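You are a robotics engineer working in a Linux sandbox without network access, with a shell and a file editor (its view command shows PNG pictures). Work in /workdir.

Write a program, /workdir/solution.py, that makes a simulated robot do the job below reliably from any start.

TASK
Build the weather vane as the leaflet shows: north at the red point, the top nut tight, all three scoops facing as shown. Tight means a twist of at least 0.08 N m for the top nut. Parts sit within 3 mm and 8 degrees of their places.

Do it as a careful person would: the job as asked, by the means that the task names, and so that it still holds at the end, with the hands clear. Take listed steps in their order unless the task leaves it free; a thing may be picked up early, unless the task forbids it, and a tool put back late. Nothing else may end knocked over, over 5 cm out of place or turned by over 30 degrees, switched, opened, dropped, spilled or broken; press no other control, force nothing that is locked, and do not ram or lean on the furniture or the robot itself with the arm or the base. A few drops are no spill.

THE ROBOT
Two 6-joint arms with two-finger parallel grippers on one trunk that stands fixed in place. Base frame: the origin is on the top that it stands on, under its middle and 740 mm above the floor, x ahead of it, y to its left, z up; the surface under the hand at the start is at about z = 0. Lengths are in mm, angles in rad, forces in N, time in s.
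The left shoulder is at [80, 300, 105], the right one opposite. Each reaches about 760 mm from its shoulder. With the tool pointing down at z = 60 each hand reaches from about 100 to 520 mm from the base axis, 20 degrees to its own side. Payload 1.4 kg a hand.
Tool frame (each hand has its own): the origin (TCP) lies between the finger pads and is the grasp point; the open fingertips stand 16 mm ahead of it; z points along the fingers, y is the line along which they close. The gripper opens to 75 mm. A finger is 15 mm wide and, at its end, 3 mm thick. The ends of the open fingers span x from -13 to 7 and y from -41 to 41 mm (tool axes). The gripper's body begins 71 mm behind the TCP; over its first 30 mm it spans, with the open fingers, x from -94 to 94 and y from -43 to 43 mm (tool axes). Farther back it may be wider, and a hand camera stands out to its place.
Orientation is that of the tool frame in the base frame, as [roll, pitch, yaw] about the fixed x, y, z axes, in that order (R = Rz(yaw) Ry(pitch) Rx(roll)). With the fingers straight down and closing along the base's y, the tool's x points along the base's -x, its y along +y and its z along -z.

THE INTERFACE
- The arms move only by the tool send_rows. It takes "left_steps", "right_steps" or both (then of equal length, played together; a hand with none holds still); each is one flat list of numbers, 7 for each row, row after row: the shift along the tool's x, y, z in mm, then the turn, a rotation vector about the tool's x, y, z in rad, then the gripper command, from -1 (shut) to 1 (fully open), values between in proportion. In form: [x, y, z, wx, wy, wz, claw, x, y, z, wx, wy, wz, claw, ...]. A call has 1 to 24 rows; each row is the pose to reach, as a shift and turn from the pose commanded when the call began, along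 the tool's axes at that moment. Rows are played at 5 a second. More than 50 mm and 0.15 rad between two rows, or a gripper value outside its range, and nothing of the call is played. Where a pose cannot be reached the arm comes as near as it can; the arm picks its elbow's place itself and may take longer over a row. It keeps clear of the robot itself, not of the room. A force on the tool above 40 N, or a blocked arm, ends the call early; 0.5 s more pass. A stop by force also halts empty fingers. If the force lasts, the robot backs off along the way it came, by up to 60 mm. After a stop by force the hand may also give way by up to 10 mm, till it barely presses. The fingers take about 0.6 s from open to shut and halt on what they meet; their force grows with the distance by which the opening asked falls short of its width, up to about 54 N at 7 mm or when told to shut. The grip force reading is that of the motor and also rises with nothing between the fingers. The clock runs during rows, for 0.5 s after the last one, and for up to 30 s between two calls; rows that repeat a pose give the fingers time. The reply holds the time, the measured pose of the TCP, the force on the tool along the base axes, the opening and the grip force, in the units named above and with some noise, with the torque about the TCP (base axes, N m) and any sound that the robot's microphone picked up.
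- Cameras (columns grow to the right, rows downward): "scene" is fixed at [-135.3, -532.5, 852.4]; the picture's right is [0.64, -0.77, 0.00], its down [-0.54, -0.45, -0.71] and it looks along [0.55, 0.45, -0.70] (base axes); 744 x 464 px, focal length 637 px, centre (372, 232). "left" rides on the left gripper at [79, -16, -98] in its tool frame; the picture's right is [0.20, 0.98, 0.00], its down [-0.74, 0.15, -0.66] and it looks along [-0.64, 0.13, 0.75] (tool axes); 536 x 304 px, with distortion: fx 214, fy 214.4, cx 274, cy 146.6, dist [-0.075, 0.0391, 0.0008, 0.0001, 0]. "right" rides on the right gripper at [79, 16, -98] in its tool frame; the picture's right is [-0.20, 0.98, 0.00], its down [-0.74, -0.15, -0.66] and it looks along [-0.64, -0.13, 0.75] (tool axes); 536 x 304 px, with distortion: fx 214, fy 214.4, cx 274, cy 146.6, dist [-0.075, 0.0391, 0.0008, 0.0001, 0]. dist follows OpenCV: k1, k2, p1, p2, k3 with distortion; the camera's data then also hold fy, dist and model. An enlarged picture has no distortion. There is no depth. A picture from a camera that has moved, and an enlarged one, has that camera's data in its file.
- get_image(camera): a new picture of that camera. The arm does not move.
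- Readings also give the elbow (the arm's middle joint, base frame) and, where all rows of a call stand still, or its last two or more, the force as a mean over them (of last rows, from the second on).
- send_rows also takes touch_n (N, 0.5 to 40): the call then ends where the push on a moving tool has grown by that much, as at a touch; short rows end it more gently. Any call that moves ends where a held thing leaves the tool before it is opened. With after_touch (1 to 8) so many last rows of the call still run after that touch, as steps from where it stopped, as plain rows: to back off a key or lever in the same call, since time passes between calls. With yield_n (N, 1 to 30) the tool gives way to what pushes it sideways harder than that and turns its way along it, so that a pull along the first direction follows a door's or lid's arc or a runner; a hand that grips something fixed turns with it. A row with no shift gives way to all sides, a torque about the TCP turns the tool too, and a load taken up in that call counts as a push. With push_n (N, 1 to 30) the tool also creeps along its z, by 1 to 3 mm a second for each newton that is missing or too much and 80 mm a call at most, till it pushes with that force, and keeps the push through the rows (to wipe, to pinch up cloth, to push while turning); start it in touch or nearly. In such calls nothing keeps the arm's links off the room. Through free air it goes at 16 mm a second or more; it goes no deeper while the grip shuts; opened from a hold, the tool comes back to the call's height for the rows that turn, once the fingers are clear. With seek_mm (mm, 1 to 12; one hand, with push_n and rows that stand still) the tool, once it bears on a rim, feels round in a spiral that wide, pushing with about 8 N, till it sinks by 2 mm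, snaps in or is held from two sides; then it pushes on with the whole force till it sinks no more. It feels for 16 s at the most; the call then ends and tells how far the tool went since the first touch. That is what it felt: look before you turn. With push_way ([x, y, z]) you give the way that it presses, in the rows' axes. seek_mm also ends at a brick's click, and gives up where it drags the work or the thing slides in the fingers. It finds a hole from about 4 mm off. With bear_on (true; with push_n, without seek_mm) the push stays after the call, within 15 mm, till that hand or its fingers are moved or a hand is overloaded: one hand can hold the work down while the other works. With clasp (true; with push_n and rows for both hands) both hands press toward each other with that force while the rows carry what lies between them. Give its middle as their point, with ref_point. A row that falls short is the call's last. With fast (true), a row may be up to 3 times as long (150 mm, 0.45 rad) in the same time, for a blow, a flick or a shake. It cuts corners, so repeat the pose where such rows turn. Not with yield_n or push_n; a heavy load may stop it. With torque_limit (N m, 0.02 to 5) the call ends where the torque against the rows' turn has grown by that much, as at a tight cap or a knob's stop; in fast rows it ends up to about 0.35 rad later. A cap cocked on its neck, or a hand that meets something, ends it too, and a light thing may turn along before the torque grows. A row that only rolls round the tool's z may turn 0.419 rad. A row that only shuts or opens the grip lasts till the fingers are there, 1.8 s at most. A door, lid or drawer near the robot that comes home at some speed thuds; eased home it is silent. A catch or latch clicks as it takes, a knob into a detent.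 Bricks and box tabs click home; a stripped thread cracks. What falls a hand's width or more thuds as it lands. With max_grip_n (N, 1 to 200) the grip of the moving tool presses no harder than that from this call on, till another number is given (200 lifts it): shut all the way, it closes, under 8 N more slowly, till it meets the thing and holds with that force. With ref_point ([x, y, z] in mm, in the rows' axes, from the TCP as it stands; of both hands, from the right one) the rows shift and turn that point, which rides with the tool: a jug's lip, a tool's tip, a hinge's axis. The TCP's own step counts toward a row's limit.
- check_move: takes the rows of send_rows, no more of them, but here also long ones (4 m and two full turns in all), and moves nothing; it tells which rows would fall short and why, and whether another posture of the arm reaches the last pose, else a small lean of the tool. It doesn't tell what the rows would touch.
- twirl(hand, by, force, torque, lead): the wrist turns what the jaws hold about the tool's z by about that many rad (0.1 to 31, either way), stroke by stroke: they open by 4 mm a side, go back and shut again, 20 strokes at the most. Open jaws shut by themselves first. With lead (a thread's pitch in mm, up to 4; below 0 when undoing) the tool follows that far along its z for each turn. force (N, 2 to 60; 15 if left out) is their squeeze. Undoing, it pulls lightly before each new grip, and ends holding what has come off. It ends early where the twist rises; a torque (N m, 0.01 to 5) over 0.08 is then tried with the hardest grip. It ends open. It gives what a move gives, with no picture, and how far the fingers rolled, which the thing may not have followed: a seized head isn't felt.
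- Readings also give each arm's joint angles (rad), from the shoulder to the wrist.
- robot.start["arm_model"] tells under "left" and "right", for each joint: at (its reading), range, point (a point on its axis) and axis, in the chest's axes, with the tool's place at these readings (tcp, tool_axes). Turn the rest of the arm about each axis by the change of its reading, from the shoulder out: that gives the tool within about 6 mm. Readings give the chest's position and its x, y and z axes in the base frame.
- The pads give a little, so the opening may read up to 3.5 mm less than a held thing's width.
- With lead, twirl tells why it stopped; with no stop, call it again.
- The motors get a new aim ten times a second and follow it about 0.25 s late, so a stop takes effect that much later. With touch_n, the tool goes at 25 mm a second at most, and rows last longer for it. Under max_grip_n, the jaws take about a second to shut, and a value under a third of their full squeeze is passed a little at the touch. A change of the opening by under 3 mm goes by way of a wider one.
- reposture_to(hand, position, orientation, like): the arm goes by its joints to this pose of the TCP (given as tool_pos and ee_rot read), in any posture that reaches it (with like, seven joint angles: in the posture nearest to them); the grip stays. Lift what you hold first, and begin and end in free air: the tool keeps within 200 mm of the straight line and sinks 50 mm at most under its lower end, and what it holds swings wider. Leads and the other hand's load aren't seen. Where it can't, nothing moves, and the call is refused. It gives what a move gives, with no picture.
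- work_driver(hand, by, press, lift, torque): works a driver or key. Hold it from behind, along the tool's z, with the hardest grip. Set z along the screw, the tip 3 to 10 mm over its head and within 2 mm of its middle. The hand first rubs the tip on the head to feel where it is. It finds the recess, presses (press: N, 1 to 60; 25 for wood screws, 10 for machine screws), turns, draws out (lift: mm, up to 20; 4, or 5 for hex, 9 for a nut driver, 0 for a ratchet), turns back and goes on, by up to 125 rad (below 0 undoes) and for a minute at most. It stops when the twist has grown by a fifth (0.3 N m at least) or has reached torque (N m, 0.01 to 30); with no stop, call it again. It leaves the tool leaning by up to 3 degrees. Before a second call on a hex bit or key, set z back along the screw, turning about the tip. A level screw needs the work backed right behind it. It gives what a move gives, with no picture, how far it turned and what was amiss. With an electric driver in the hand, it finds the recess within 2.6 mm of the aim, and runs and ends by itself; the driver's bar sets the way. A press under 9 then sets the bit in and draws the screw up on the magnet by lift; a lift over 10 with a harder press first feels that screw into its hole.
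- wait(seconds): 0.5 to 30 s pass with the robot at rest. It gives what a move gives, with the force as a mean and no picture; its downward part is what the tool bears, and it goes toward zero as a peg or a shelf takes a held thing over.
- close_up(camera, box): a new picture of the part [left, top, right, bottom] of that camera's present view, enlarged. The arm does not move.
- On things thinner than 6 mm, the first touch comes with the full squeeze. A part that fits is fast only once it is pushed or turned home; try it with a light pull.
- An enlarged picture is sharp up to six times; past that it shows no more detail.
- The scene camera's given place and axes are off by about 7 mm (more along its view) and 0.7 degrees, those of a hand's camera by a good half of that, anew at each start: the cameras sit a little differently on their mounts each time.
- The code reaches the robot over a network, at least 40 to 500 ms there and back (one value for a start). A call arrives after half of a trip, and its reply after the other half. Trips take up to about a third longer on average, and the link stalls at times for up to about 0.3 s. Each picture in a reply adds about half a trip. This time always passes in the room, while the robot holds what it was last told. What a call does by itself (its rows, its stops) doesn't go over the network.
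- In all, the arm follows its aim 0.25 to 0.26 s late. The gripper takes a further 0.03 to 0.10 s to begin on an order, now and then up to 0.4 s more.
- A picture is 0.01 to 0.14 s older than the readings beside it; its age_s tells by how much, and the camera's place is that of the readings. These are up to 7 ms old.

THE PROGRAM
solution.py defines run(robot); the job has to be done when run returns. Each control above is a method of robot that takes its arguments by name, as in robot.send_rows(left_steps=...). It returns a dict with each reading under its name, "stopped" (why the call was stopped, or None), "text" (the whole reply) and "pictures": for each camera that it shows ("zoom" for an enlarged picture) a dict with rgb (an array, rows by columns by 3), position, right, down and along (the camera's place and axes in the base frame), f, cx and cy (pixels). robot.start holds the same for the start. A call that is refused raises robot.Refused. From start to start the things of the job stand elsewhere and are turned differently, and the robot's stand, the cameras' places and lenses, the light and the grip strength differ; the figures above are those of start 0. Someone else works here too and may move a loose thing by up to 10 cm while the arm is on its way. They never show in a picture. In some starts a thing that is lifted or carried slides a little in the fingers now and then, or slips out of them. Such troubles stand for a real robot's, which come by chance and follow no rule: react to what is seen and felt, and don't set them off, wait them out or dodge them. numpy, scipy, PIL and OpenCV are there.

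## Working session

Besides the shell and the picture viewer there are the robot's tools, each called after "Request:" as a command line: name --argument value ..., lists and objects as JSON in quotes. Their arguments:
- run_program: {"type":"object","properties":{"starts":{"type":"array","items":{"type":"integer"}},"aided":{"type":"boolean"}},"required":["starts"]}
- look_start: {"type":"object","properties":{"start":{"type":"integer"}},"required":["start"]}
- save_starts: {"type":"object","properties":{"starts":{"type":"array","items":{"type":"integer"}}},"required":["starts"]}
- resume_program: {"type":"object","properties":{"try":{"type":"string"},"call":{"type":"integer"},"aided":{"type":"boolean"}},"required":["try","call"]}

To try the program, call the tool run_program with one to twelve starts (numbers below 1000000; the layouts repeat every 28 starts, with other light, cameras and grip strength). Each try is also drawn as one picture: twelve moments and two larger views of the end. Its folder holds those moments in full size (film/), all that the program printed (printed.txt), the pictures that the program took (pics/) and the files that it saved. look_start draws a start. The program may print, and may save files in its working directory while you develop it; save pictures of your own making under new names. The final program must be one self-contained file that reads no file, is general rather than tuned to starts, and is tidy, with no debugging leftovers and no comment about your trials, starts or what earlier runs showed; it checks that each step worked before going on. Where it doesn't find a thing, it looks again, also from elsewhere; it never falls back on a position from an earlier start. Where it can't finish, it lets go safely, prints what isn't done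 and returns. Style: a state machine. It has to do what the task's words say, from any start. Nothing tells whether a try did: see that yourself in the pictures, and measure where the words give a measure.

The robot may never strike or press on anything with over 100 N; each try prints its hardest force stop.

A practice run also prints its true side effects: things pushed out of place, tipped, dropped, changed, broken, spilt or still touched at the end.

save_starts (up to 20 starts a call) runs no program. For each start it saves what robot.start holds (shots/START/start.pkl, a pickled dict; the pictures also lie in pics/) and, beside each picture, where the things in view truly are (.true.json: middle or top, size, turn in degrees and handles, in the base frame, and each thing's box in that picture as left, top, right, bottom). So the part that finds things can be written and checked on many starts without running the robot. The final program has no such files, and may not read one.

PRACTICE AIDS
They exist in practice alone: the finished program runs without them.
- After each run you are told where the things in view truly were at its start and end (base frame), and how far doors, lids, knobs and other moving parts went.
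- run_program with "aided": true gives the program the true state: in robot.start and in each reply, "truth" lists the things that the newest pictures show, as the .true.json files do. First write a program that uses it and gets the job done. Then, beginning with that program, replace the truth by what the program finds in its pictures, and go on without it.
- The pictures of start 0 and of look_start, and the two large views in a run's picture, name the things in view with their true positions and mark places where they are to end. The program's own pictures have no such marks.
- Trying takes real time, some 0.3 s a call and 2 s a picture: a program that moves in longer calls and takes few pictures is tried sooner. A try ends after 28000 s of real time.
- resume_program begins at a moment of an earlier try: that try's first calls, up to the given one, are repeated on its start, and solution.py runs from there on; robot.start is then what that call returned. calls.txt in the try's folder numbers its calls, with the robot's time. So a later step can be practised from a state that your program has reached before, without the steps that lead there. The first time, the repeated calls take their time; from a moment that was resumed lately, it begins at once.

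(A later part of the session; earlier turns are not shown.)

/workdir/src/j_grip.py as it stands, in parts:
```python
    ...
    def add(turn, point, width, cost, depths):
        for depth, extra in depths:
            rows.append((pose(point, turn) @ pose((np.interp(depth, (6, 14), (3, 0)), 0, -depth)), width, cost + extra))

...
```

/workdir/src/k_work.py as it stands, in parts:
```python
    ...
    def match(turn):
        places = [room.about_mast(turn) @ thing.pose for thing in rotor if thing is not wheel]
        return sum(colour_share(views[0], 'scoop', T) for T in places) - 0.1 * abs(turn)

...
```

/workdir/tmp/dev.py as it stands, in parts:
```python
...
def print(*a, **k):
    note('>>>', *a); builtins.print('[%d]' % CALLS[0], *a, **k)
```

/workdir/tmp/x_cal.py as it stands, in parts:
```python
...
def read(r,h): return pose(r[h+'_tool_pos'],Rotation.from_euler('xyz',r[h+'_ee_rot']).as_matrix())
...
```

```bash
cd /workdir; cat src/l_hand.py
```

```text
# ---------------------------------------------------------------- handling the parts

GRIP_FORCES = {**dict.fromkeys((*SIGNS, 'scoop'), 30), **dict.fromkeys(STACK, 22)}
ROW_TURN = 0.13
# A part that sinks farther than this from the axis of the mast is going down beside it.
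OFF_MAST = 6.0


def approach(room, arm, tool, opening):
    """Brings the open hand to where it starts straight for a pose."""
    q = arm.joints(backed_by(tool, (BACK_OFF, BACK_OFF / 2, 0)))
    if slack(q).min() < 0:
        raise Refusal(f'the {arm.name} arm cannot reach that far')
    room.make_way(arm, q, arm.load(opening))
    room.travel(arm, q[0], opening, q[1:])


def line_up(room, thing, plan):
    """Brings the open hand in front of a part, until its camera sees the part where the hand is aimed."""
    for _ in range(3):
        approach(room, plan.arm, thing.pose @ plan.grip, plan.width + plan.spare)
        seen = look_at(room, plan.arm, thing)
        miss = np.inf if seen is None else norm(apply(seen, thing.shape.middle) - thing.centre)
        if miss > 14:
            break
        thing.pose = seen
        if miss < 5:
            return
    raise Setback(f'the {thing.kind} is not where it was')


def grasp(room, thing, plan):
    """Moves the open fingers round a part and shuts them on it; for a low grip they feel their way to the floor."""
    arm, tool = plan.arm, thing.pose @ plan.grip
    balls = placed(finger_pair(plan.width), tool)
    height = (balls[:, 2] - balls[:, 3] - room.floor(balls[:, :3])).min()
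    hover = shifted(tool, 4 * Z) if height < 3.5 else tool
    arm.glide(backed_by(hover, [25])[0], 20)
    arm.glide(hover, 8, 1)
    arm.settle(hover, 1.2)
    if height < 3.5:
        arm.glide(shifted(arm.aimed, -(height + 6.5) * Z), 4, 1)
    arm.set_jaws(0, 2, max_grip_n=GRIP_FORCES[thing.kind])
    report(arm, 'shut')
    width = arm.reading('grip_width')
    if arm.empty or not plan.width - 5 < width < plan.width + 2.5:
        raise Setback(f'the fingers have missed the {thing.kind}')
    offset = difference(inv(tool) @ arm.tool, np.eye(4)) * [1, 0, 1, 0, 1, 0]
    arm.held, arm.grip, thing.fitted = thing, inv(plan.grip @ nudged(np.eye(4), offset)), False


def lift(room, arm):
    """Raises the held part out of whatever it stands in or on. One that holds fast on the mast is left there."""
    thing, start = arm.held, arm.tool
    part = start @ arm.grip
    local = apply(inv(room.base.pose), part[:3, 3])
    if thing.kind not in STACK or norm(local[:2]) > 8:
        arm.glide(shifted(start, 20 * (part[:3, 2] if part[2, 2] > 0.96 else Z)), 5, 1)
    elif local[2] < MAST_TOP + 4:
        arm.glide(shifted(start, 18 * Z), 5, 1)
        if arm.tool[2, 3] < start[2, 3] + 5:
            arm.glide(start, 5, 1)
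            let_go(arm)
            thing.pose, thing.fitted = part, True
            raise Setback(f'the {thing.kind} holds fast on the mast')
        arm.glide(shifted(start, max(MAST_TOP + 10 - local[2], 18) * Z), 5, 1)


def let_go(arm, spare=9):
    arm.set_jaws(min(arm.reading('grip_width') + 1.5 + spare, 75), 1)
    arm.held = None


def withdraw(room, arm):
    """Draws the empty hand away from what it is close to."""
    start, load, obstacles = arm.aimed, arm.load(), room.obstacles(arm)
    ways = [(way, length) for length in (35, 20) for way in (-start[:3, 2], unit(Z - start[:3, 2]), Z)]

    def merit(choice):
        q = arm.joints(np.array([shifted(start, choice[0] * choice[1] * share) for share in (0.3, 0.6, 1)]))
        if slack(q).min() <= 0.01:
            return -np.inf
        return min(room.clearance(arm, q, load, obstacles, 10).min(), 1) + choice[1] / 30

    way, length = max(ways, key=lambda choice: round(merit(choice), 1))
    if merit((way, length)) > -np.inf:
        arm.glide(shifted(start, way * length), 10, 1)


class Guide:
    """Leads the foot of a held part about its seat, while the springs of the arm's joints press it gently."""

    def __init__(self, arm, seat, foot=np.eye(4)):
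        self.arm, self.seat, self.hold = arm, seat @ foot, arm.grip @ foot
        self.state = np.r_[difference(inv(self.seat) @ arm.aimed @ self.hold, np.eye(4)), np.zeros(3)]
        self.bias = np.zeros(3)

    @property
    def place(self):
        return (inv(self.seat) @ self.arm.tool @ self.hold)[:3, 3]

    @property
    def height(self):
        return self.place[2]

    @property
    def offset(self):
        return norm(self.place[:2])

    @staticmethod
    def stage(rows, height, down=0.0, shift=(0, 0), push=(0, 0), turn=(0, 0, 0)):
        """Where the foot is to be after so many rows at least, and how hard it is to press; in the seat's frame."""
        return rows, np.r_[shift, height, turn, push, -down]

    def go(self, *stages, rest=2):
        """Plays stages. Returns how far the foot then stands above where it was sent."""
        rows = []
        for count, end in stages:
            count = max(count, int(norm((end - self.state)[3:6]) / ROW_TURN) + 1)
            for state in np.linspace(self.state, end, count + 1)[1:]:
                foot = self.seat @ pose(state[:3] + self.bias, rot(state[3:6]))
                rows.append(self.arm.pressing(foot @ inv(self.hold), foot[:3, 3], self.seat[:3, :3] @ state[6:]))
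            self.state = end
        stopped = self.arm.play(rows, rest)
        report(self.arm, 'guide %s h=%.1f' % (self.state[[2, 8]], self.height), self.seat @ inv(self.hold) @ self.arm.grip)
        if stopped:
            raise Setback(f'the {self.arm.name} arm was held up ({stopped})')
        return self.height - self.state[2]

    def hover(self, stage):
        """Plays a stage in free air, and makes up for how far the friction in the joints leaves the foot off."""
        self.go(stage)
        for _ in range(3):
            miss = self.state[:3] - self.place
            if norm(miss * [1, 1, 0.5]) < 1:
                break
            self.bias = np.clip(self.bias + 0.7 * miss, -4, 4)
            self.go((1, self.state))

    def sink(self, height, down, *stages, give=2.2):
        """Plays stages that end at a height; if the foot hangs, it is rubbed round. Returns whether it gets there."""
        if self.go(*stages) < give:
            return True
        rounds = [self.stage(1, height + 1, down, push=force * np.array([np.cos(angle), np.sin(angle)]))
                  for angle, force in zip(np.arange(20) * 0.65, np.linspace(0.8, 2.4, 20))]
        return self.go(*rounds, self.stage(2, height, down)) < give

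    def relax(self):
        self.go(self.stage(3, max(self.height, 0), turn=self.state[3:6]), rest=1)


def thread_on(arm, seat, top):
    """Lowers a part over the tip of the mast, which stands top above its seat. Returns whether it gets home."""
    guide, stage = Guide(arm, seat), Guide.stage
    guide.hover(stage(1, top + 3))
    if not (guide.sink(top - 4, 0.8, stage(5, top - 2), stage(3, top - 4, 0.8))
            and guide.sink(top - 15, 1.0, stage(5, top - 12, 0.5), stage(4, top - 15, 1.0))
            and guide.offset < OFF_MAST):
        return False
    for height in np.linspace(top - 15, 2, int(top / 45) + 2)[1:]:
        if not guide.sink(height, 0.5, stage(12, height, 0.5), give=4):
            return False
    guide.go(stage(4, 0, 2))
    guide.relax()
    return True


# How a tab or stem is set into its socket: its foot, how deep it goes, by how much it is tilted and set aside along
# x and y, how far its lowest corner then dips, how hard it is pressed and swept across, and how far off it may end.
# A sign that does not go in is tried in the next manner.
Plug = collections.namedtuple('Plug', 'foot depth tilts offsets dip down sweep stray')
SIGN_PLUGS = [Plug(np.eye(4), SOCKET_TOP - DISC_TOP, np.array([10, 6]) * DEG, np.array(offsets), 0.0, down, sweep, 6.5)
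              for offsets, down, sweep in (((2.3, 3.0), 2.5, 2.3), ((4.5, 3.5), 2.5, 2.9), ((4.0, 3.0), 3.5, 2.5))]
SCOOP_PLUG = Plug(pose((STEM_BACK, 0, STEM_END)), WHEEL_SOCKET_TOP - WHEEL_SOCKET_FLOOR, np.array([18, 9]) * DEG,
                  np.array([2.4, 2.2]), 1.0, 2.5, 1.6, np.inf)


def plug_of(kind, attempt):
    """How a part is set into its socket at this attempt; None for one that goes onto the mast."""
    return SCOOP_PLUG if kind == 'scoop' else SIGN_PLUGS[attempt % len(SIGN_PLUGS)] if kind in SIGNS else None


def tilt_of(plug, way):
    return np.cross(Z, np.r_[plug.tilts * way, 0])


def tilt_ways(room, arm, seat, plug):
    """The ways in which the held part can be tilted, in full or in part; the easiest first, then those across."""
    ways = np.array([share * np.array(way) for way in itertools.product((1, -1), repeat=2) for share in (1, 0.65)])
    tools = np.array([seat @ plug.foot @ pose((plug.depth - 1) * Z, rot(tilt_of(plug, way))) @ inv(arm.grip @ plug.foot)
                      for way in ways])
    q, gaps = arm.joints(tools), np.zeros(len(ways))
    good = slack(q) > np.minimum(0.04, slack(arm.joints(seat @ inv(arm.grip))) - 0.005)
    gaps[good] = room.clearance(arm, q[good], hand_balls(arm.side, arm.reading('grip_width')), room.obstacles(arm), 12)
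    merits = np.where(gaps > 0.5, np.minimum(slack(q), 0.3) * 30 + gaps + 70 * np.abs(ways[:, 0]), 0)
    picks = 2 * np.arange(4) + merits.reshape(4, 2).argmax(1)
    ways = [ways[i] for i in sorted(picks, key=lambda i: -merits[i]) if merits[i]] or list(0.2 * ways[::2])
    return ways[:1] + sorted(ways[1:], key=lambda way: way[0] * ways[0][0] > 0)


def plug_in(arm, seat, plug, way):
    """Dips one corner of the tilted foot into the socket, sweeps it to the far wall, rights it and lets it sink."""
    guide, stage = Guide(arm, seat, plug.foot), Guide.stage
    top, down, tilt = plug.depth - plug.dip, plug.down, tilt_of(plug, way)
    aside, push = -np.sign(way) * plug.offsets, np.sign(way) * plug.sweep
    guide.hover(stage(5, plug.depth + 4, 0, aside, turn=tilt))
    lag = guide.go(stage(5, top + 0.3, down, aside, turn=tilt), stage(7, top - 0.5, down, push=push, turn=tilt),
                   stage(5, top - 2.5, down + 0.5, push=0.7 * push, turn=tilt / 2),
                   stage(5, top - 5, down + 0.5, push=0.25 * push))
    if lag > 2.2 or guide.offset > plug.stray or not guide.sink(0, 3, stage(6, 0, 3)):
        return False
    beside = guide.go(stage(3, 0, 4.5)) < -7.5
    guide.relax()
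    return not beside


def lay_down(arm, seat):
    guide = Guide(arm, seat)
    guide.go(Guide.stage(6, 4), Guide.stage(4, 0, 1))
    guide.relax()


def lower(room, arm):
    """Brings the held part straight down, as far as there is room."""
    q = arm.joints(raised_by(arm.aimed, -np.arange(0, 400, 3)))
    free = slack(q) > 0
    free[free] = room.clearance(arm, q[free], arm.load(), room.obstacles(arm)) > 0
    arm.follow(q[:max(np.argmin(np.r_[free, False]), 1)], 10, 1)


# ---------------------------------------------------------------- the nut

STROKE_STEP, NUT_TRAVEL = 5 * DEG, 6.0
# The fingers slip on the nut at about three times the twist that is asked for, well short of turning the base.
TIGHTENING_GRIP, TIGHT_TWIST = 28, 0.085


def turning_room(room, arm, seat, grip, count):
    """The postures of a hand that turns the nut clockwise step by step, and which of them it can take."""
    q = arm.joints(np.array([seat @ spin(-STROKE_STEP * step) @ grip for step in range(count)]))
    free = comfort(q) > 0.03
    free[free] = room.clearance(arm, q[free], hand_balls(arm.side, 40), room.obstacles(but=[room.part('nut')]), 10) > 2
    return q, free


def start_nut(room, arm, seat):
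    """Sets the nut on the tip of the mast and gives it a first turn. Returns whether it took."""
    guide, stage, top = Guide(arm, seat), Guide.stage, MAST_TOP - STACK['nut']
    postures, free = turning_room(room, arm, shifted(seat, NUT_TRAVEL * Z), inv(arm.grip), 20)
    steps = max(np.argmin(np.r_[free, False]) - 1, 0)
    room.make_way(arm, postures[:steps + 1], hand_balls(arm.side, 40))
    guide.hover(stage(1, top + 3))
    sunk = guide.sink(top - 3.5, 2.5, stage(5, top - 2, 1), stage(4, top - 3.5, 2.5), give=1.6)
    if not sunk or guide.offset >= OFF_MAST:
        return False
    with contextlib.suppress(Setback):
        guide.go(stage(1, guide.height - 0.3, 2.5, turn=-steps * STROKE_STEP * Z))
        guide.relax()
    return True


def plan_strokes(room, seat):
    """The arm and grip with the longest stroke: arm, grip, the nut's pose at its start, its span, its postures."""
    choices = []
    for arm, lean in itertools.product(room.arms, (25, 35, 45, 55)):
        grip = leaning(11 * Z, 0, lean * DEG) @ pose((3, 0, -6))
        q, free = turning_room(room, arm, seat, grip, 110)
        for first in np.nonzero(free)[0]:
            steps = min(np.argmin(np.r_[free[first:], False]) - 1, 26)
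            start = seat @ spin(-STROKE_STEP * first)
            if steps > 5 and comfort(arm.joints(backed_by(start @ grip, (BACK_OFF,))))[0] > 0:
                postures = q[first:first + steps + 1]
                merit = steps + 10 * comfort(postures).min() - abs(lean - 38) / 10
                choices.append((merit, arm, grip, start, steps * STROKE_STEP, postures))
    if not choices:
        raise Setback('no hand can turn the nut')
    return max(choices, key=lambda choice: choice[0])[1:]


def tighten_nut(room):
    """Turns the nut down stroke by stroke, until the last strokes meet enough more twist than the free ones."""
    nut, stage = room.part('nut'), Guide.stage
    seat = room.base.pose @ pose(STACK['nut'] * Z)
    height = float(np.clip(nut.pose[2, 3] - seat[2, 3], 0, NUT_TRAVEL))
    arm, grip, start, span, postures = plan_strokes(room, shifted(seat, 3 * Z))
    room.make_way(arm, postures, arm.load(40))
    start = shifted(start, -3 * Z)
    tool = shifted(start, height * Z) @ grip
    approach(room, arm, tool, 40)
    arm.glide(backed_by(tool, [25])[0], 20)
    arm.glide(tool, 8, 1)
    arm.grip = inv(grip)
    guide, free, last, tight = Guide(arm, start), [], [], False
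    for _ in range(1 if height > 4 else 4):
        guide.go(stage(1, height, turn=-span * Z))
        free.append(arm.reading('wrist_torque')[2])
        guide.go(stage(1, height), rest=0)
    for _ in range(int((NUT_TRAVEL + 3) * 2 * np.pi / span)):
        arm.set_jaws(0, 1, max_grip_n=TIGHTENING_GRIP)
        if abs(arm.reading('grip_width') - 25) > 3:
            raise Setback('the fingers have missed the nut')
        height = max(height - span / (2 * np.pi), 0)
        guide.go(stage(1, height, 1, turn=-span * Z))
        (free if height > 2 else last).append(arm.reading('wrist_torque')[2])
        note('stroke', round(height, 1), 'torque', arm.reading('wrist_torque')[2], 'idle', round(np.median(free), 3))
        guide.go(stage(1, height, turn=-(span - 2 * DEG) * Z), rest=0)
        arm.set_jaws(40)
        nut.pose = shifted(seat, height * Z)
        tight = height == 0 and len(last) > 3 and min(np.mean(last[-4:]), *last[-2:]) > np.median(free) + TIGHT_TWIST
        if tight:
            break
        guide.go(stage(1, height), rest=0)
    withdraw(room, arm)
    if not tight:
        raise Setback('the nut does not come tight')


# ---------------------------------------------------------------- turning the wheel

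def plan_push(room, turn):
    """Postures in which shut fingertips come down beside a socket, push the wheel round and rise again; or None."""
    wheel, rotor, way = room.part('wheel'), room.rotor(), np.sign(turn)
    turns = np.r_[np.zeros(4), np.linspace(0, turn, int(abs(turn) / 0.12) + 2), np.full(3, turn)]
    behind = np.r_[np.full(4, 14.0), np.zeros(len(turns) - 7), np.full(3, 9.0)] + 11.5
    heights = np.r_[50, 32, 15, np.zeros(len(turns) - 5), 20, 45] + 6.5
    moves, best = np.array([room.about_mast(-turn) for turn in turns]), (1.5, None, None)
    for arm, socket, lean, veer in itertools.product(room.arms, range(3), (20, 35, 50), (-30, 0, 30)):
        angles = socket * 2 * np.pi / 3 + turns - way * behind / 62
        tips = apply(wheel.pose, np.c_[62 * np.cos(angles), 62 * np.sin(angles), heights])
        heading = azimuth(tips.mean(0) - [60, 300 * arm.side, 0]) + veer * DEG
        q = arm.joints(np.array([leaning(tip, heading, lean * DEG) @ pose((-3, 0, -14)) for tip in tips]))
        if comfort(q).min() > 0.03:
            load = hand_balls(arm.side, 0)
            gap = room.clearance(arm, q, load, room.obstacles(but=rotor), 12).min() + 4
            centres, radii = arm.balls(q, load[load[:, 2] < -2])
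            centres = centres @ moves[:, :3, :3].transpose(0, 2, 1) + moves[:, None, :3, 3]
            to_wheel, to_scoops = (room.gaps(centres, radii, things, 12).min() for things in (rotor[:1], rotor[1:]))
            gap = min(gap, to_wheel + 5, to_scoops - 2)
            best = max(best, (gap + 5 * min(comfort(q).min(), 0.3), arm, q), key=lambda choice: choice[0])
    return best[1:] if best[1] else None


def turn_wheel(room, turn):
    """Pushes the wheel round by this angle, or by as much of it as a hand can."""
    other_way = turn - np.sign(turn) * 2 * np.pi
    for angle in (turn, turn / 2, other_way, other_way / 2, turn / 3, other_way / 4):
        push = plan_push(room, angle)
        if push:
            arm, q = push
            room.send_away(room.other(arm))
            room.travel(arm, q[0], 0)
            arm.follow(q[1:4], 10)
            arm.follow(q[4:-3], 5, 2)
            turn_rotor(room, angle)
            arm.follow(q[-3:], 10)
            return
    raise Setback('no hand can turn the wheel')
```

```bash
cd /workdir; cat > tmp/final.py <<'EOF'
import glob, re, ast, builtins, sys
lines = ''.join(open(f).read() for f in sorted(glob.glob('src/*.py'))).split('\n')
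hook = re.compile(r'^\s*(show|report|note|checkpoint)\(')
out = []
for i, l in enumerate(lines):
    if hook.match(l):
        continue
    if l.strip() == 'for view in views:' and hook.match(lines[i + 1]) and (len(lines[i + 2]) - len(lines[i + 2].lstrip())) <= (len(l) - len(l.lstrip())):
        continue
    out.append(l)
text = '\n'.join(out).rstrip('\n') + '\n'
tree = ast.parse(text)
target = sys.argv[1] if len(sys.argv) > 1 else 'tmp/final_out.py'
open(target, 'w').write(text)
print(len(out), 'lines; longest', max(map(len, out)))
# names
import symtable
top = symtable.symtable(text, 'x', 'exec')
defined = {s.get_name() for s in top.get_symbols() if s.is_assigned() or s.is_imported() or s.is_namespace()}
used = set()
def walk(t):
    for s in t.get_symbols():
        if s.is_referenced() and (s.is_global() or t is top):
            used.add(s.get_name())
    if t.get_type() == 'function':
        free_in_children = set()
        def frees(c):
            for s in c.get_symbols():
                if s.is_free(): free_in_children.add(s.get_name())
            for cc in c.get_children(): frees(cc)
        for c in t.get_children(): frees(c)
        for s in t.get_symbols():
            n = s.get_name()
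            if s.is_local() and not s.is_referenced() and n not in free_in_children and not n.startswith(('_', '.')) and n != 'self':
                print('unused local', t.get_name(), t.get_lineno(), n)
    for c in t.get_children():
        walk(c)
walk(top)
print('undefined', sorted(used - defined - set(dir(builtins))))
print('unused globals', sorted(defined - used))
attrs_used = {n.attr for n in ast.walk(tree) if isinstance(n, ast.Attribute) and isinstance(n.ctx, ast.Load)}
attrs_set = {n.attr for n in ast.walk(tree) if isinstance(n, ast.Attribute) and isinstance(n.ctx, ast.Store)}
methods = {f.name for c in ast.walk(tree) if isinstance(c, ast.ClassDef) for f in c.body if isinstance(f, ast.FunctionDef)}
print('unused attrs', sorted((attrs_set | methods) - attrs_used))
EOF
python3 tmp/final.py; grep -n "#" tmp/final_out.py | grep -v -- '-----' ; grep -nE "open\(|print\(|pickle|truth|import " tmp/final_out.py
```

```text
2965 lines; longest 120
unused local lathe 120 count
unused local grid 129 length
unused local grid 129 width
unused local gap 153 points
unused local gap 153 within
unused local edges 428 small
unused local finger_shape 700 opening
unused local balls 833 shoulder
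unused local balls 833 elbow
unused local balls 833 wrist
unused local balls 833 cuff
unused local rows 879 ticks
unused local free 1036 spacing
unused local in_the_open 1127 eye
unused local in_the_open 1127 places
unused local obstacles 1152 held
unused local sight_fingers 1314 room
unused local search_base 1340 x
unused local search_base 1340 y
unused local search_base 1340 start
unused local learn_arm 1405 sight
unused local sameness 1409 q
unused local turns_of 1478 pitch
unused local turns_of 1478 roll
unused local coloured_leads 1549 room
unused local plain_leads 1559 cell
unused local identify 1639 place
unused local identify 1639 middle
unused local survey 1704 ys
unused local room_to_set 1874 move
unused local room_to_set 1874 rotor
unused local apart 1936 left
unused local plan_handover 1983 postures
unused local resting_places 2035 lies_free
unused local apart 2040 points
unused local any_way_down 2066 shape
unused local any_way_down 2066 turns
unused local fit_held 2132 room
unused local colour 2147 T
unused local read_wheel 2182 prior
unused local measure 2223 points
unused local tilt_ways 2487 plug
unused local turning_room 2538 seat
unused local turning_room 2538 grip
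unused local plan_push 2619 lean
unused local plan_push 2619 heading
undefined []
unused globals ['run', 'wrap']
unused attrs []
249:# How a tone stands out from what lies round it, as weights of log red, green and blue.
364:# Below this slope a hand's camera shows the hand itself.
366:# What an edge counts for where it cannot be seen.
613:# Joints as used here: heading, shoulder, elbow, wrist pitch, wrist yaw, roll.
755:# Spreads of an arm's errors: six joint zeros, the pose of its foot and the pose of its camera.
1085:# The leaflet stands somewhere within its span, and always covers its core.
1089:# Until the base is found, anything may stand in this space.
1452:# The colours of the parts against grey, as log(red / green) and log(blue / green).
1455:# The score, least and share of a fit that count as finding a part; one without colour needs more.
1458:# The part of the table that is searched.
1461:# The ways in which a part may stand or lie: pitch, roll, period and step of its yaw in degrees, and how odd it is.
1470:# The ways in which a part is laid down, likewise.
1779:        # A part that has fallen over is taken from its underside: the wheel by a spoke, the others by their feet.
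2307:# A part that sinks farther than this from the axis of the mast is going down beside it.
2468:# How a tab or stem is set into its socket: its foot, how deep it goes, by how much it is tilted and set aside along
2469:# x and y, how far its lowest corner then dips, how hard it is pressed and swept across, and how far off it may end.
2470:# A sign that does not go in is tried in the next manner.
2534:# The fingers slip on the nut at about three times the twist that is asked for, well short of turning the base.
5:import collections
6:import contextlib
7:import copy
8:import functools
9:import itertools
11:import cv2
12:import numpy as np
13:from scipy.optimize import least_squares
14:from scipy.spatial import ConvexHull, cKDTree
15:from scipy.spatial.transform import Rotation
1127:    def in_the_open(self, eye, places, clutter=None):
1556:    return [places[i] for i in sized if room.in_the_open(view.eye, places[[i]])[0]][:4]
2699:        print(f'Setback: {setback}.')
2959:        print(f'Not done: {", ".join(undone)}.' if undone else 'The weather vane is built.')
```

```bash
cd /workdir; cat src/h_cal.py src/i_find.py
```

```text
# ---------------------------------------------------------------- finding the base and calibrating on it

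def whitener(info, shift, turn):
    """Turns the misfit of a pose into units of its spread, which is at least shift and turn."""
    spread = np.linalg.inv(info + stiffness(50, 0.5)) + np.linalg.inv(stiffness(shift, turn))
    return np.linalg.cholesky(np.linalg.inv(spread)).T


def sight_fingers(room, arm):
    """Measures where an arm's camera sits by looking at its open fingers."""
    shape = finger_shape(arm.reading('grip_width'))
    view = arm.look(apply(arm.tool, box((-10, 10), 90, (-25, 16))), 20)
    view.pose = arm.mount
    found = fit(shape, np.eye(4), [view], stiffness(3, 0.3 * DEG), (8, 5, 3, 2))
    if found.score > 0.45:
        arm.fingers = inv(arm.mount) @ found.pose, whitener(found.info + stiffness(9, 0.3 * DEG), 0.6, 1)


def fit_base(view, guesses, reach):
    """The base as one view shows it, wherever that puts it."""
    best = Fit(guesses[0])
    for start in slide(BASE, guesses, view, reach, 3, 2.0):
        found = fit(BASE, start.pose, [view], stiffness(15, 4 * DEG), (10, 6, 3, 1.5, 1.2))
        best = max(best, found, key=lambda f: f.score)
        if best.score > 0.6:
            break
    return best


def redness(view, points):
    colours = view.sample(view.log, view.project(points)[None])[0]
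    return float(np.median(colours @ CONTRAST['red']))


def search_base(view):
    """Looks for the base all over the space in front of the robot, and for the red point on it."""
    found = []
    for x, y in itertools.product((230, 330, 430), range(-200, 301, 100)):
        guesses = [upright((x, y, BOARD_TOP), yaw * DEG) for yaw in range(-40, 41, 10)]
        if view.sees(apply(guesses[0], ring(60, DISC_TOP, 8))).all():
            found += slide(BASE, guesses, view, 65, 1, 3.0)
    best = Fit(np.eye(4))
    for start in sorted(found, key=lambda f: -f.score)[:3]:
        sizes = [shifted(start.pose, (start.pose[:3, 3] - view.eye) * share) for share in (-0.06, 0, 0.06)]
        best = max(best, fit_base(view, sizes, 15), key=lambda f: f.score)
    ways = [best.pose @ spin(k * np.pi / 2) for k in range(4)]
    reds = np.array([redness(view, apply(T, box((20, 32), 6, (DISC_TOP, DISC_TOP)))) for T in ways])
    if best.score < 0.42 or reds.max() < np.median(reds) + 0.15:
        return None
    return Fit(ways[reds.argmax()], best.score, best.info)


def note_base(arm, view, found):
    arm.sightings.append((arm.q, inv(view.pose) @ found.pose, whitener(found.info, 0.3, 0.12 * DEG)))


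def calibrate(room, base):
    """Fits the errors of both arms, and the place of the base, to all that the cameras have seen."""
    def misfits(values):
        place, out = upright((*values[:2], BOARD_TOP), values[2]), []
        for arm, scaled in zip(room.arms, values[3:].reshape(2, -1)):
            errors = USUAL_ERRORS + SPREADS * scaled
            camera = arm.camera(errors)
            out.append(scaled)
            if arm.fingers:
                out.append(arm.fingers[1] @ difference(camera @ arm.fingers[0], np.eye(4)))
            if arm.sightings:
                q, seen, weights = (np.array(column) for column in zip(*arm.sightings))
                T = arm.tool_at(q, errors) @ camera @ seen
                turns = Rotation.from_matrix(T[:, :3, :3] @ place[:3, :3].T).as_rotvec()
                out.append(np.einsum('nij,nj->ni', weights, np.c_[T[:, :3, 3] - place[:3, 3], turns]).ravel())
        return np.concatenate(out)

    known = [(arm.errors - USUAL_ERRORS) / SPREADS for arm in room.arms]
    start = np.concatenate([base[:2, 3], [azimuth(base[:3, 0])], *known])
    values = least_squares(misfits, start, loss='soft_l1', f_scale=2, max_nfev=25, ftol=1e-3).x
    for arm, scaled in zip(room.arms, values[3:].reshape(2, -1)):
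        arm.errors = USUAL_ERRORS + SPREADS * scaled
    room.set_base(upright((*values[:2], BOARD_TOP), values[2]))


def find_base(room):
    """Raises both arms and looks down from one place after another until the base is found."""
    for arm in room.arms:
        room.park(arm)
        sight_fingers(room, arm)
    room.fixtures.append(Thing('unknown', UNKNOWN, np.eye(4)))
    for attempt, y in enumerate((60, 30, 200, -120, 100, 0)):
        arm, middle = room.arms[attempt % 2], np.array([300, y, 30.0])
        eyes, _, elevation, _ = room.around(middle, (340, 420), (45 * DEG, 80 * DEG))
        if room.visit(arm, middle + grid(200, 300), eyes, -elevation, margin=25):
            view = room.screen(arm.look())
            found = search_base(view)
            if found:
                note_base(arm, view, found)
                return calibrate(room, found.pose)
    raise Setback('the base was not found')


def learn_arm(room, arm, count=6):
    """Looks at the base in postures that differ as much as they can, to learn the arm's errors."""
    tried = [q for q, _, _ in arm.sightings]

    def sameness(q):
        return -np.min([np.linalg.norm((q - old) * [1, 1, 1, 1, 0.8, 0.6], axis=1) for old in tried or [arm.q]], 0)

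    for _ in range(2 * count):
        if len(arm.sightings) >= count:
            return
        base = room.base.pose
        points = apply(base, np.vstack([ring(80, DISC_TOP + 1, 12), [[0, 0, MAST_TOP + 1]]]))
        eyes, _, _, distance = room.around(base[:3, 3] + 50 * Z, (210, 330), (20 * DEG, 70 * DEG))
        sure = len(arm.sightings) > 1
        margin, taste = (22, sameness) if sure else (29, None)
        if not room.visit(arm, points, eyes, distance / 400, margin=margin, taste=taste):
            continue
        tried.append(arm.q)
        view = room.screen(arm.look(points, 10 if sure else 30), [room.base])
        turns = (0,) if sure else (-5 * DEG, 0, 5 * DEG)
        sight = base[:3, 3] - view.eye
        guesses = [shifted(turned_about(base, base[:3, 3], unit(sight) * turn), sight * share)
                   for turn in turns for share in ((0,) if sure else (-0.04, 0, 0.04))]
        found = fit_base(view, guesses, 15 if sure else 45)
        note('base', arm.name, round(found.score, 2), difference(found.pose, base) * [1, 1, 1, 57, 57, 57])
        if found.score > 0.42:
            note_base(arm, view, found)
            calibrate(room, base)
    if len(arm.sightings) < 3:
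        raise Setback(f'the {arm.name} camera does not find the base')


def follow_base(room, arm):
    """Looks whether the base has been shifted, and with it all that stands on it."""
    base = room.base.pose
    points = apply(base, ring(80, DISC_TOP + 1, 12))
    eyes, _, _, distance = room.around(base[:3, 3], (270, 400), (35 * DEG, 75 * DEG))
    if room.visit(arm, points, eyes, distance / 400, margin=25):
        found = fit_base(room.screen(arm.look(points, 30), [room.base]), [base], 45)
        place = upright((*found.pose[:2, 3], BOARD_TOP), azimuth(found.pose[:3, 0]))
        step = difference(place, base)
        note('base shift', round(found.score, 2), step * [1, 1, 1, 57, 57, 57])
        if found.score > 0.42 and (norm(step[:3]) > 3 or abs(step[5]) > 1.5 * DEG):
            for thing in [room.base] + [thing for thing in room.things if thing.fitted]:
                thing.pose = place @ inv(base) @ thing.pose


# ---------------------------------------------------------------- finding the loose parts

# The colours of the parts against grey, as log(red / green) and log(blue / green).
HUES = {'scoop': (0.62, -0.6), 'nut': (-0.34, 0.48), 'north': (0.75, -0.06), 'south': (-0.26, 0.41),
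        'east': (0.2, -0.98), 'west': (-0.43, -0.31)}
# The score, least and share of a fit that count as finding a part; one without colour needs more.
EVIDENCE = {'sleeve': (0.55, 0.45, 0.55), 'arrow': (0.42, 0.3, 0.4), 'wheel': (0.42, 0.3, 0.4),
            **dict.fromkeys(HUES, (0.33, 0, 0.33))}
# The part of the table that is searched.
NEAREST, FARTHEST, WIDEST = 110.0, 630.0, 600.0

# The ways in which a part may stand or lie: pitch, roll, period and step of its yaw in degrees, and how odd it is.
RESTS = {'scoop': [(-75, 0, 360, 15, 0), (-54, 0, 360, 15, 0), (-105, 0, 360, 15, 0), (0, 0, 360, 15, 0),
                   (90, 0, 360, 15, 0.03), (-40, -70, 360, 20, 0.03), (-40, 70, 360, 20, 0.03)],
         'sleeve': [(0, 0, 1, 1, 0), (90, 0, 180, 7.5, 0)],
         'nut': [(0, 0, 1, 1, 0), (180, 0, 1, 1, 0.04), (90, 0, 360, 20, 0.04)],
         'arrow': [(0, 0, 360, 5, 0), (180, 0, 360, 5, 0.04), (0, 90, 360, 5, 0.04), (0, -90, 360, 5, 0.04)],
         'wheel': [(0, 0, 120, 5, 0), (180, 0, 120, 5, 0.15)],
         **dict.fromkeys(SIGNS, [(0, 0, 180, 12, 0), (90, 0, 360, 10, 0.02), (55, 0, 360, 15, 0.06),
                                 (0, 90, 360, 12, 0.08), (0, 180, 180, 12, 0.1)])}
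# The ways in which a part is laid down, likewise.
STEADY = {'scoop': [(-75, 0, 360, 30, 0)], 'sleeve': [(0, 0, 360, 45, 0), (180, 0, 360, 45, 0), (90, 0, 360, 30, 1.5)],
          'nut': [(0, 0, 360, 30, 0), (180, 0, 360, 45, 1.5), (90, 0, 360, 45, 2.5)],
          'arrow': [(0, 0, 360, 20, 0), (180, 0, 360, 30, 1.5)], 'wheel': [(0, 0, 360, 20, 0)],
          **dict.fromkeys(SIGNS, [(90, 0, 360, 30, 0), (-90, 0, 360, 30, 0)])}


@functools.cache
def turns_of(rest):
    pitch, roll, period, step, _ = rest
    return [rot(Z * yaw * DEG) @ rot(Y * pitch * DEG) @ rot(X * roll * DEG) for yaw in np.arange(0, period, step)]


def laid(shape, turn, place):
    """The pose of a shape, so turned, that has its middle above a place and its lowest point level with it."""
    corners = np.vstack(shape.corners) @ turn.T
    return pose(place - np.r_[(turn @ shape.middle)[:2], corners[:, 2].min()], turn)


def hue_match(view, kind):
    """Which pixels have a part's colour; an overexposed one may be farther off."""
    if kind not in view.layers:
        hue = np.array(HUES[kind])
        along, across = (view.chroma @ way / (hue @ hue) for way in (hue, hue[::-1] * [-1, 1]))
        leeway = np.where(view.rgb.max(2) > 247, 0.52, 0.33)
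        view.layers[kind] = (along > 0.45) & (np.abs(across) < leeway * along)
    return view.layers[kind]


def silhouette(view, shape, T):
    mask = np.zeros(view.known.shape, np.uint8)
    for corners in shape.corners:
        pixels = np.clip(view.project(apply(T, corners)), -5000, 5000).round().astype(np.int32)
        cv2.fillConvexPoly(mask, cv2.convexHull(pixels), 1)
    return mask > 0


def colour_share(view, kind, T):
    """How much of what is in sight of a part, at this pose, has its colour."""
    points = apply(T, SHAPES[kind].core)
    pixels = view.project(points[view.sees(points)]).round().astype(int)
    if not len(pixels):
        return 0.0
    if kind in HUES:
        return float(hue_match(view, kind)[pixels[:, 1], pixels[:, 0]].mean())
    grey = np.abs(view.chroma[pixels[:, 1], pixels[:, 0]]).max(1) < 0.2
    lightness = view.log[pixels[:, 1], pixels[:, 0]].mean(1) - np.quantile(view.log, 0.7)
    return float(np.mean(grey & (lightness < -0.2 if kind == 'arrow' else lightness > -0.7)))


def overflow(view, kind, T, inner=1.5, outer=5.0):
    """How much of the part's colour lies in a band just outside its outline at this pose."""
    if kind not in HUES:
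        return 0.0
    outside = cv2.distanceTransform((~silhouette(view, SHAPES[kind], T)).astype(np.uint8), cv2.DIST_L2, 3)
    outside *= (T[:3, 3] - view.eye) @ view.pose[:3, 2] / view.f
    rim = (outside > inner) & (outside < outer) & ~view.known
    return float(hue_match(view, kind)[rim].mean()) if rim.any() else 0.0


def mask_known(room, view, things, rest=False):
    """Marks the pixels that show these things; with rest, also those that show the arms or lie beyond the table."""
    width, height = view.size
    pixels = np.stack(np.meshgrid(np.arange(1, width, 3), np.arange(1, height, 3)), -1)
    points = view.on_level(pixels.reshape(-1, 2), BOARD_TOP)
    known = np.zeros(len(points), bool)
    if rest:
        known |= (points[:, 0] < NEAREST - 40) | (points[:, 0] > FARTHEST + 40)
        known |= np.abs(points[:, 1] - room.board.pose[1, 3]) > WIDEST + 30
        known |= behind_balls(view.balls + [0, 0, 0, 2.5], view.eye, points)
        known |= pixels[..., 1].ravel() > view.centre[1] + PALM * view.f
    for thing in things:
        back = inv(thing.pose)
        known |= thing.shape.hides(apply(back, view.eye), apply(back, points), 3)
    known = cv2.morphologyEx(known.reshape(pixels.shape[:2]).astype(np.uint8), cv2.MORPH_CLOSE, np.ones((3, 3)))
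    view.known |= cv2.dilate(cv2.resize(known, (width, height), interpolation=cv2.INTER_NEAREST), np.ones((5, 5))) > 0
    view.layers = {}


def coloured_leads(room, view, kind):
    """Places where a patch of a part's colour lies."""
    patches = cv2.morphologyEx((hue_match(view, kind) & ~view.known).astype(np.uint8), cv2.MORPH_CLOSE, np.ones((5, 5)))
    _, _, stats, middles = cv2.connectedComponentsWithStats(patches)
    places = view.on_level(middles[1:], 28)
    areas = stats[1:, cv2.CC_STAT_AREA] * ((places - view.eye) @ view.pose[:3, 2] / view.f) ** 2
    sized = [i for i in np.argsort(-areas) if 110 < areas[i] < 6000]
    return [places[i] for i in sized if room.in_the_open(view.eye, places[[i]])[0]][:4]


def plain_leads(room, view, kind, fallen):
    """Places where the outline of a part without colour suits the edges that nothing else explains."""
    allowed, shape = functools.partial(room.in_the_open, view.eye), SHAPES[kind]
    edges = np.max([view.edges(1.0, 0, sector) for sector in range(0, 8, 2)], 0) > 0.45
    points = view.on_level(np.argwhere(edges)[:, ::-1], 20)
    local = np.abs(apply(inv(room.board.pose), points) - room.board.shape.middle) - room.board.shape.half
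    off_border, in_range = np.abs(local[:, :2].max(1)) > 10, np.linalg.norm(points - view.eye, axis=1) < 600
    points = points[off_border & in_range & allowed(points)]
    cells, members = np.unique(np.round(points[:, :2] / 80), axis=0, return_inverse=True)
    counts = np.bincount(members.ravel(), 0.15 + 0.85 * allowed(points, [room.leaflet]))
    cells, places = 80 * cells[np.argsort(-counts)[:np.sum(counts > 8)]], []
    for rest in (rest for rest in RESTS[kind] if fallen or not rest[4]):
        found = []
        for cell in cells[:max(8, 300 // len(turns_of(rest)))]:
            starts = [laid(shape, turn, np.r_[cell, room.floor(np.r_[cell, 0])]) for turn in turns_of(rest)]
            found += slide(shape, starts, view, 52, 1, 2.0, True, allowed)
        for lead in sorted(found, key=lambda f: -f.score)[:3]:
            merit = lead.score - rest[4] - 0.08 * (kind == 'sleeve' and rest[0] != 0)
            places.append((merit, apply(lead.pose, shape.middle)))
    places = [place for score, place in sorted(places, key=lambda entry: -entry[0]) if score > 0.3]
    return [place for i, place in enumerate(places) if all(norm(place - other) > 25 for other in places[:i])][:3]


def in_rack(room, T):
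    """Whether a part stands upright in a slot of the racks."""
    return T[2, 2] > 0.96 and abs(apply(inv(room.racks.pose), T[:3, 3])[0] - RACK_X) < 11 and \
        room.racks.shape.gap(apply(inv(room.racks.pose), np.r_[T[:2, 3], BOARD_TOP + RACK_TOP][None]), 10)[0] < 2


def at_rest(room, shape, T, eye):
    """T moved along the line of sight until the part lies on what is under it, and what that tells of its pose."""
    standing = shape is SHAPES['scoop'] and T[2, 2] > 0.9
    if standing:
        T = pose(T[:3, 3], swing(T[:3, 2], Z) @ T[:3, :3])
    sight, plugged = unit(apply(T, shape.middle) - eye), in_rack(room, T)
    for _ in range(2):
        corners = apply(T, np.vstack(shape.corners))
        T = shifted(T, sight * (corners[:, 2] - room.floor(corners) - RACK_FLOOR * plugged).min() / max(-sight[2], 0.3))
    propped = np.ptp([room.floor(corners + 8 * way) for way in (X, -X, Y, -Y)]) > 0
    propped |= min(t.shape.gap(apply(inv(t.pose), corners), 10).min() for t in (room.racks, room.base)) < 8
    height, tilt = (2.5, 3) if plugged or standing else (6, 8) if propped else (1.5, 1.5)
    if shape is SHAPES['scoop'] and not standing:
        height, tilt = max(height, 2.5), 20
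    return T, stiffness((8, 8, height), np.array([tilt, tilt, 15]) * DEG)


def stem_seen(view, T):
    """From 1 where a scoop's stem shows at this pose, by 0 where it would be hidden, to -1 where it is lacking."""
    points = apply(T, np.linspace([STEM_BACK, 0, STEM_END + 1], [STEM_BACK, 0, -20], 18))
    sights, hue = unit(points - view.eye), np.array(HUES['scoop'])
    shown = (np.linalg.norm(np.cross(sights, T[:3, 3] - view.eye), axis=1) > 21) & view.sees(points)
    bands = points + np.array([0, -7, 7])[:, None, None] * unit(np.cross(sights, T[:3, 2]))
    stem, *beside = view.sample(view.chroma, view.project(bands)) @ hue / (hue @ hue)
    excess = stem - np.minimum(np.maximum(*beside), 0.45)
    return float(np.clip(excess / 0.09 - 1, -1, 1) @ shown / len(points))


def rim_missed(view, T):
    """From the front, the inner edge of a scoop's rim may pass for its dome; the rim is then outside the outline."""
    return overflow(view, 'scoop', T, 0.4, 1.6)


def best_spin(kind, T, views):
    """T turned about the axis of a cup or hub until what stands out from it suits the views."""
    if kind == 'scoop':
        spins = [T @ pose(turn=rot(X * angle * DEG)) for angle in range(0, 360, 4)]
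        shown = np.array([sum(stem_seen(view, P) for view in views) for P in spins])
        return spins[np.argmax(shown + (np.roll(shown, 1) + np.roll(shown, -1)) / 2)]
    found = slide(SHAPES[kind], [T @ spin(angle * DEG) for angle in range(-60, 61, 2)], views[-1], 3, 1, 0.8)
    return pose(T[:3, 3], found[0].pose[:3, :3]) if found else T


def overlap(room, shape, T):
    """How much of a part, at this pose, would be inside the racks, the base or another part."""
    points = apply(T, shape.skin[::9])
    points = points[points[:, 2] > BOARD_TOP + RACK_TOP] if in_rack(room, T) else points
    solids = [t for t in room.obstacles() if isinstance(t.shape, Shape) and t.shape is not SHAPES['scoop']]
    return float(np.mean(np.min([Block.gap(t.shape, apply(inv(t.pose), points), 0) for t in solids], 0) < -2))


def identify(room, view, kind, place, reach):
    """The best fit of a part, in whatever way it lies, near a place in a view."""
    shape, fits = SHAPES[kind], []

    def colour(T):
        merit = -0.6 * overflow(view, kind, T)
        if kind == 'scoop':
            facing = T[:3, 0] @ unit(view.eye - T[:3, 3])
            merit += 0.3 * stem_seen(view, T) - 0.5 * rim_missed(view, T) + 0.06 * max(facing, 0) ** 2
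        return merit

    def attempt(start, oddness, tries, reaches=(5, 3, 1.5, 1)):
        anchor, prior = at_rest(room, shape, start, view.eye)
        found = best_fit(shape, [anchor], [view], prior, None, tries, 0.7, reaches, colour)
        found.info = found.info + prior
        merit = found.score * min(1, found.share / 0.45) + colour(found.pose) - oddness
        merit -= overlap(room, shape, found.pose) + 0.01 * abs(difference(found.pose, anchor)[2])
        fits.append((merit, oddness, found))
        fits.sort(key=lambda entry: -entry[0])

    for rest in RESTS[kind]:
        starts = [laid(shape, turn, np.r_[place[:2], room.floor(place)]) for turn in turns_of(rest)]
        middle = apply(starts[0], shape.middle)
        starts = [shifted(T, view.on_level(view.project(place), middle[2]) - middle) for T in starts]
        for start in slide(shape, starts, view, reach, 2 if rest[4] else 3, 1.5, True):
            attempt(start.pose, rest[4], 0 if rest[4] else 2)
    if not fits:
        return Fit(np.eye(4))
    if kind == 'scoop':
        cups = sorted(fits, key=lambda entry: 0.3 * stem_seen(view, entry[2].pose) - entry[0])
        for _, _, found in fits[:2] + cups[:3]:
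            attempt(best_spin(kind, found.pose, [view]), 0, 3, (2, 1.5, 1))
    attempt(fits[0][2].pose, fits[0][1], 10)
    return fits[0][2]


def follow_lead(room, arm, thing, place, reach):
    """Enlarges the picture round a place, and takes the thing to be there if that bears it out."""
    size = 2 * norm(thing.shape.half) + reach
    thing.pose = None
    view = room.screen(arm.look(place + box(size, size, 1.6 * thing.shape.half[2]), 0))
    mask_known(room, view, [t for t in room.obstacles() if t in room.things])
    found = identify(room, view, thing.kind, place, reach)
    show('lead ' + thing.kind, view, [(thing.shape, found.pose)], found, upright(place))
    clear = np.greater((found.score, found.least, found.share), EVIDENCE[thing.kind]).all()
    if (clear and colour_share(view, thing.kind, found.pose) > 0.55 and overflow(view, thing.kind, found.pose) < 0.17
            and overlap(room, thing.shape, found.pose) < 0.15):
        thing.note(found)
    return thing.pose is not None


def search_picture(room, arm, fallen):
    """Takes a picture and follows up all that may be a missing part in it."""
    view = room.screen(arm.look())
    show('survey', view, [])
    mask_known(room, view, [thing for thing in room.obstacles() if thing in room.things], True)
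    for kind in (*HUES, 'arrow', 'wheel', 'sleeve'):
        if kind == 'arrow':
            mask_known(room, view, [room.racks] if fallen else [room.racks, room.base])
        for thing in [t for t in room.things if t.kind == kind and t.pose is None]:
            leads = coloured_leads(room, view, kind) if kind in HUES else plain_leads(room, view, kind, fallen)
            if not any(follow_lead(room, arm, thing, place, 28) for place in leads):
                break
            mask_known(room, view, [thing])
    return view


def survey(room, wanted, fallen, near=None):
    """Looks over the whole table, beginning near a place, until the wanted things are found."""
    ys = room.board.pose[1, 3] + np.linspace(30 - WIDEST, WIDEST - 30, 24)
    unseen = np.array([(x, y, 25) for x in np.linspace(NEAREST + 20, FARTHEST - 30, 10) for y in ys])
    unseen = unseen[room.gaps(unseen[:, None], np.zeros(1), room.obstacles(but=[room.board, room.racks])) > 12]
    for _ in range(12):
        if not len(unseen) or all(thing.pose is not None for thing in wanted):
            return
        close = np.linalg.norm(unseen[:, None] - unseen, axis=2) < 190
        best = close.sum(1).argmax() if near is None else np.linalg.norm(unseen - near, axis=1).argmin()
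        patch, middle, near = unseen[close[best]], unseen[best], None
        arm = room.arms[int(middle[1] + room.random.uniform(-60, 60) < 0)]
        room.send_away(room.other(arm))
        eyes, _, elevation, distance = room.around(patch.mean(0), (260, 400), (45 * DEG, 85 * DEG))
        costs = np.abs(distance - 340) / 300 + np.abs(elevation - 65 * DEG) + room.random.uniform(0, 0.3, len(eyes))
        done = np.linalg.norm(unseen - middle, axis=1) < 60
        if room.visit(arm, patch, eyes, costs, margin=22):
            view = search_picture(room, arm, fallen)
            rays = unseen - view.eye
            done |= view.sees(unseen, 25) & (np.linalg.norm(rays, axis=1) < 520) & (unit(rays)[:, 2] < -0.6)
        unseen = unseen[~done]


def inspect(room, thing):
    """Looks at a loose part from close by; if it is not there, it counts as missing."""
    centre, size = thing.centre, norm(thing.shape.half)
    points = thinned(thing.corners, 12) + 3 * Z
    for arm in sorted(room.arms, key=lambda a: norm(centre[:2] - [60, 300 * a.side])):
        eyes, _, elevation, distance = room.around(centre, (150 + size / 2, 300), (30 * DEG, 80 * DEG))
        flat = np.abs(unit(eyes - centre) @ thing.pose[:3, 0]) < 0.4
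        costs = distance / 200 + np.abs(elevation - 55 * DEG) + flat * (thing.kind in (*SIGNS, 'scoop'))
        if room.visit(arm, points, eyes, costs, margin=18, subject=[thing]):
            return follow_lead(room, arm, thing, centre, 24)
    return True
```

```bash
cd /workdir; cat > tmp/unused.py <<'EOF'
import ast
tree = ast.parse(open('tmp/final_out.py').read())
for f in ast.walk(tree):
    if isinstance(f, ast.FunctionDef):
        loads = {n.id for n in ast.walk(f) if isinstance(n, ast.Name) and isinstance(n.ctx, ast.Load)}
        loads |= {n.target.id for n in ast.walk(f) if isinstance(n, ast.AugAssign) and isinstance(n.target, ast.Name)}
        stores = {n.id for n in ast.walk(f) if isinstance(n, ast.Name) and isinstance(n.ctx, ast.Store)} | {a.arg for a in f.args.args}
        un = sorted(n for n in stores - loads if not n.startswith('_') and n != 'self')
        if un: print(f.name, f.lineno, un)
EOF
python3 tmp/unused.py; grep -n "wrap(\|sight_fingers" src/*.py tmp/dev.py tmp/mock.py
```

```text
sight_fingers 1314 ['room']
gap 153 ['within']
src/a_geom.py:55:def wrap(angle, period=2 * np.pi):
src/h_cal.py:11:def sight_fingers(room, arm):
src/h_cal.py:88:        sight_fingers(room, arm)
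```

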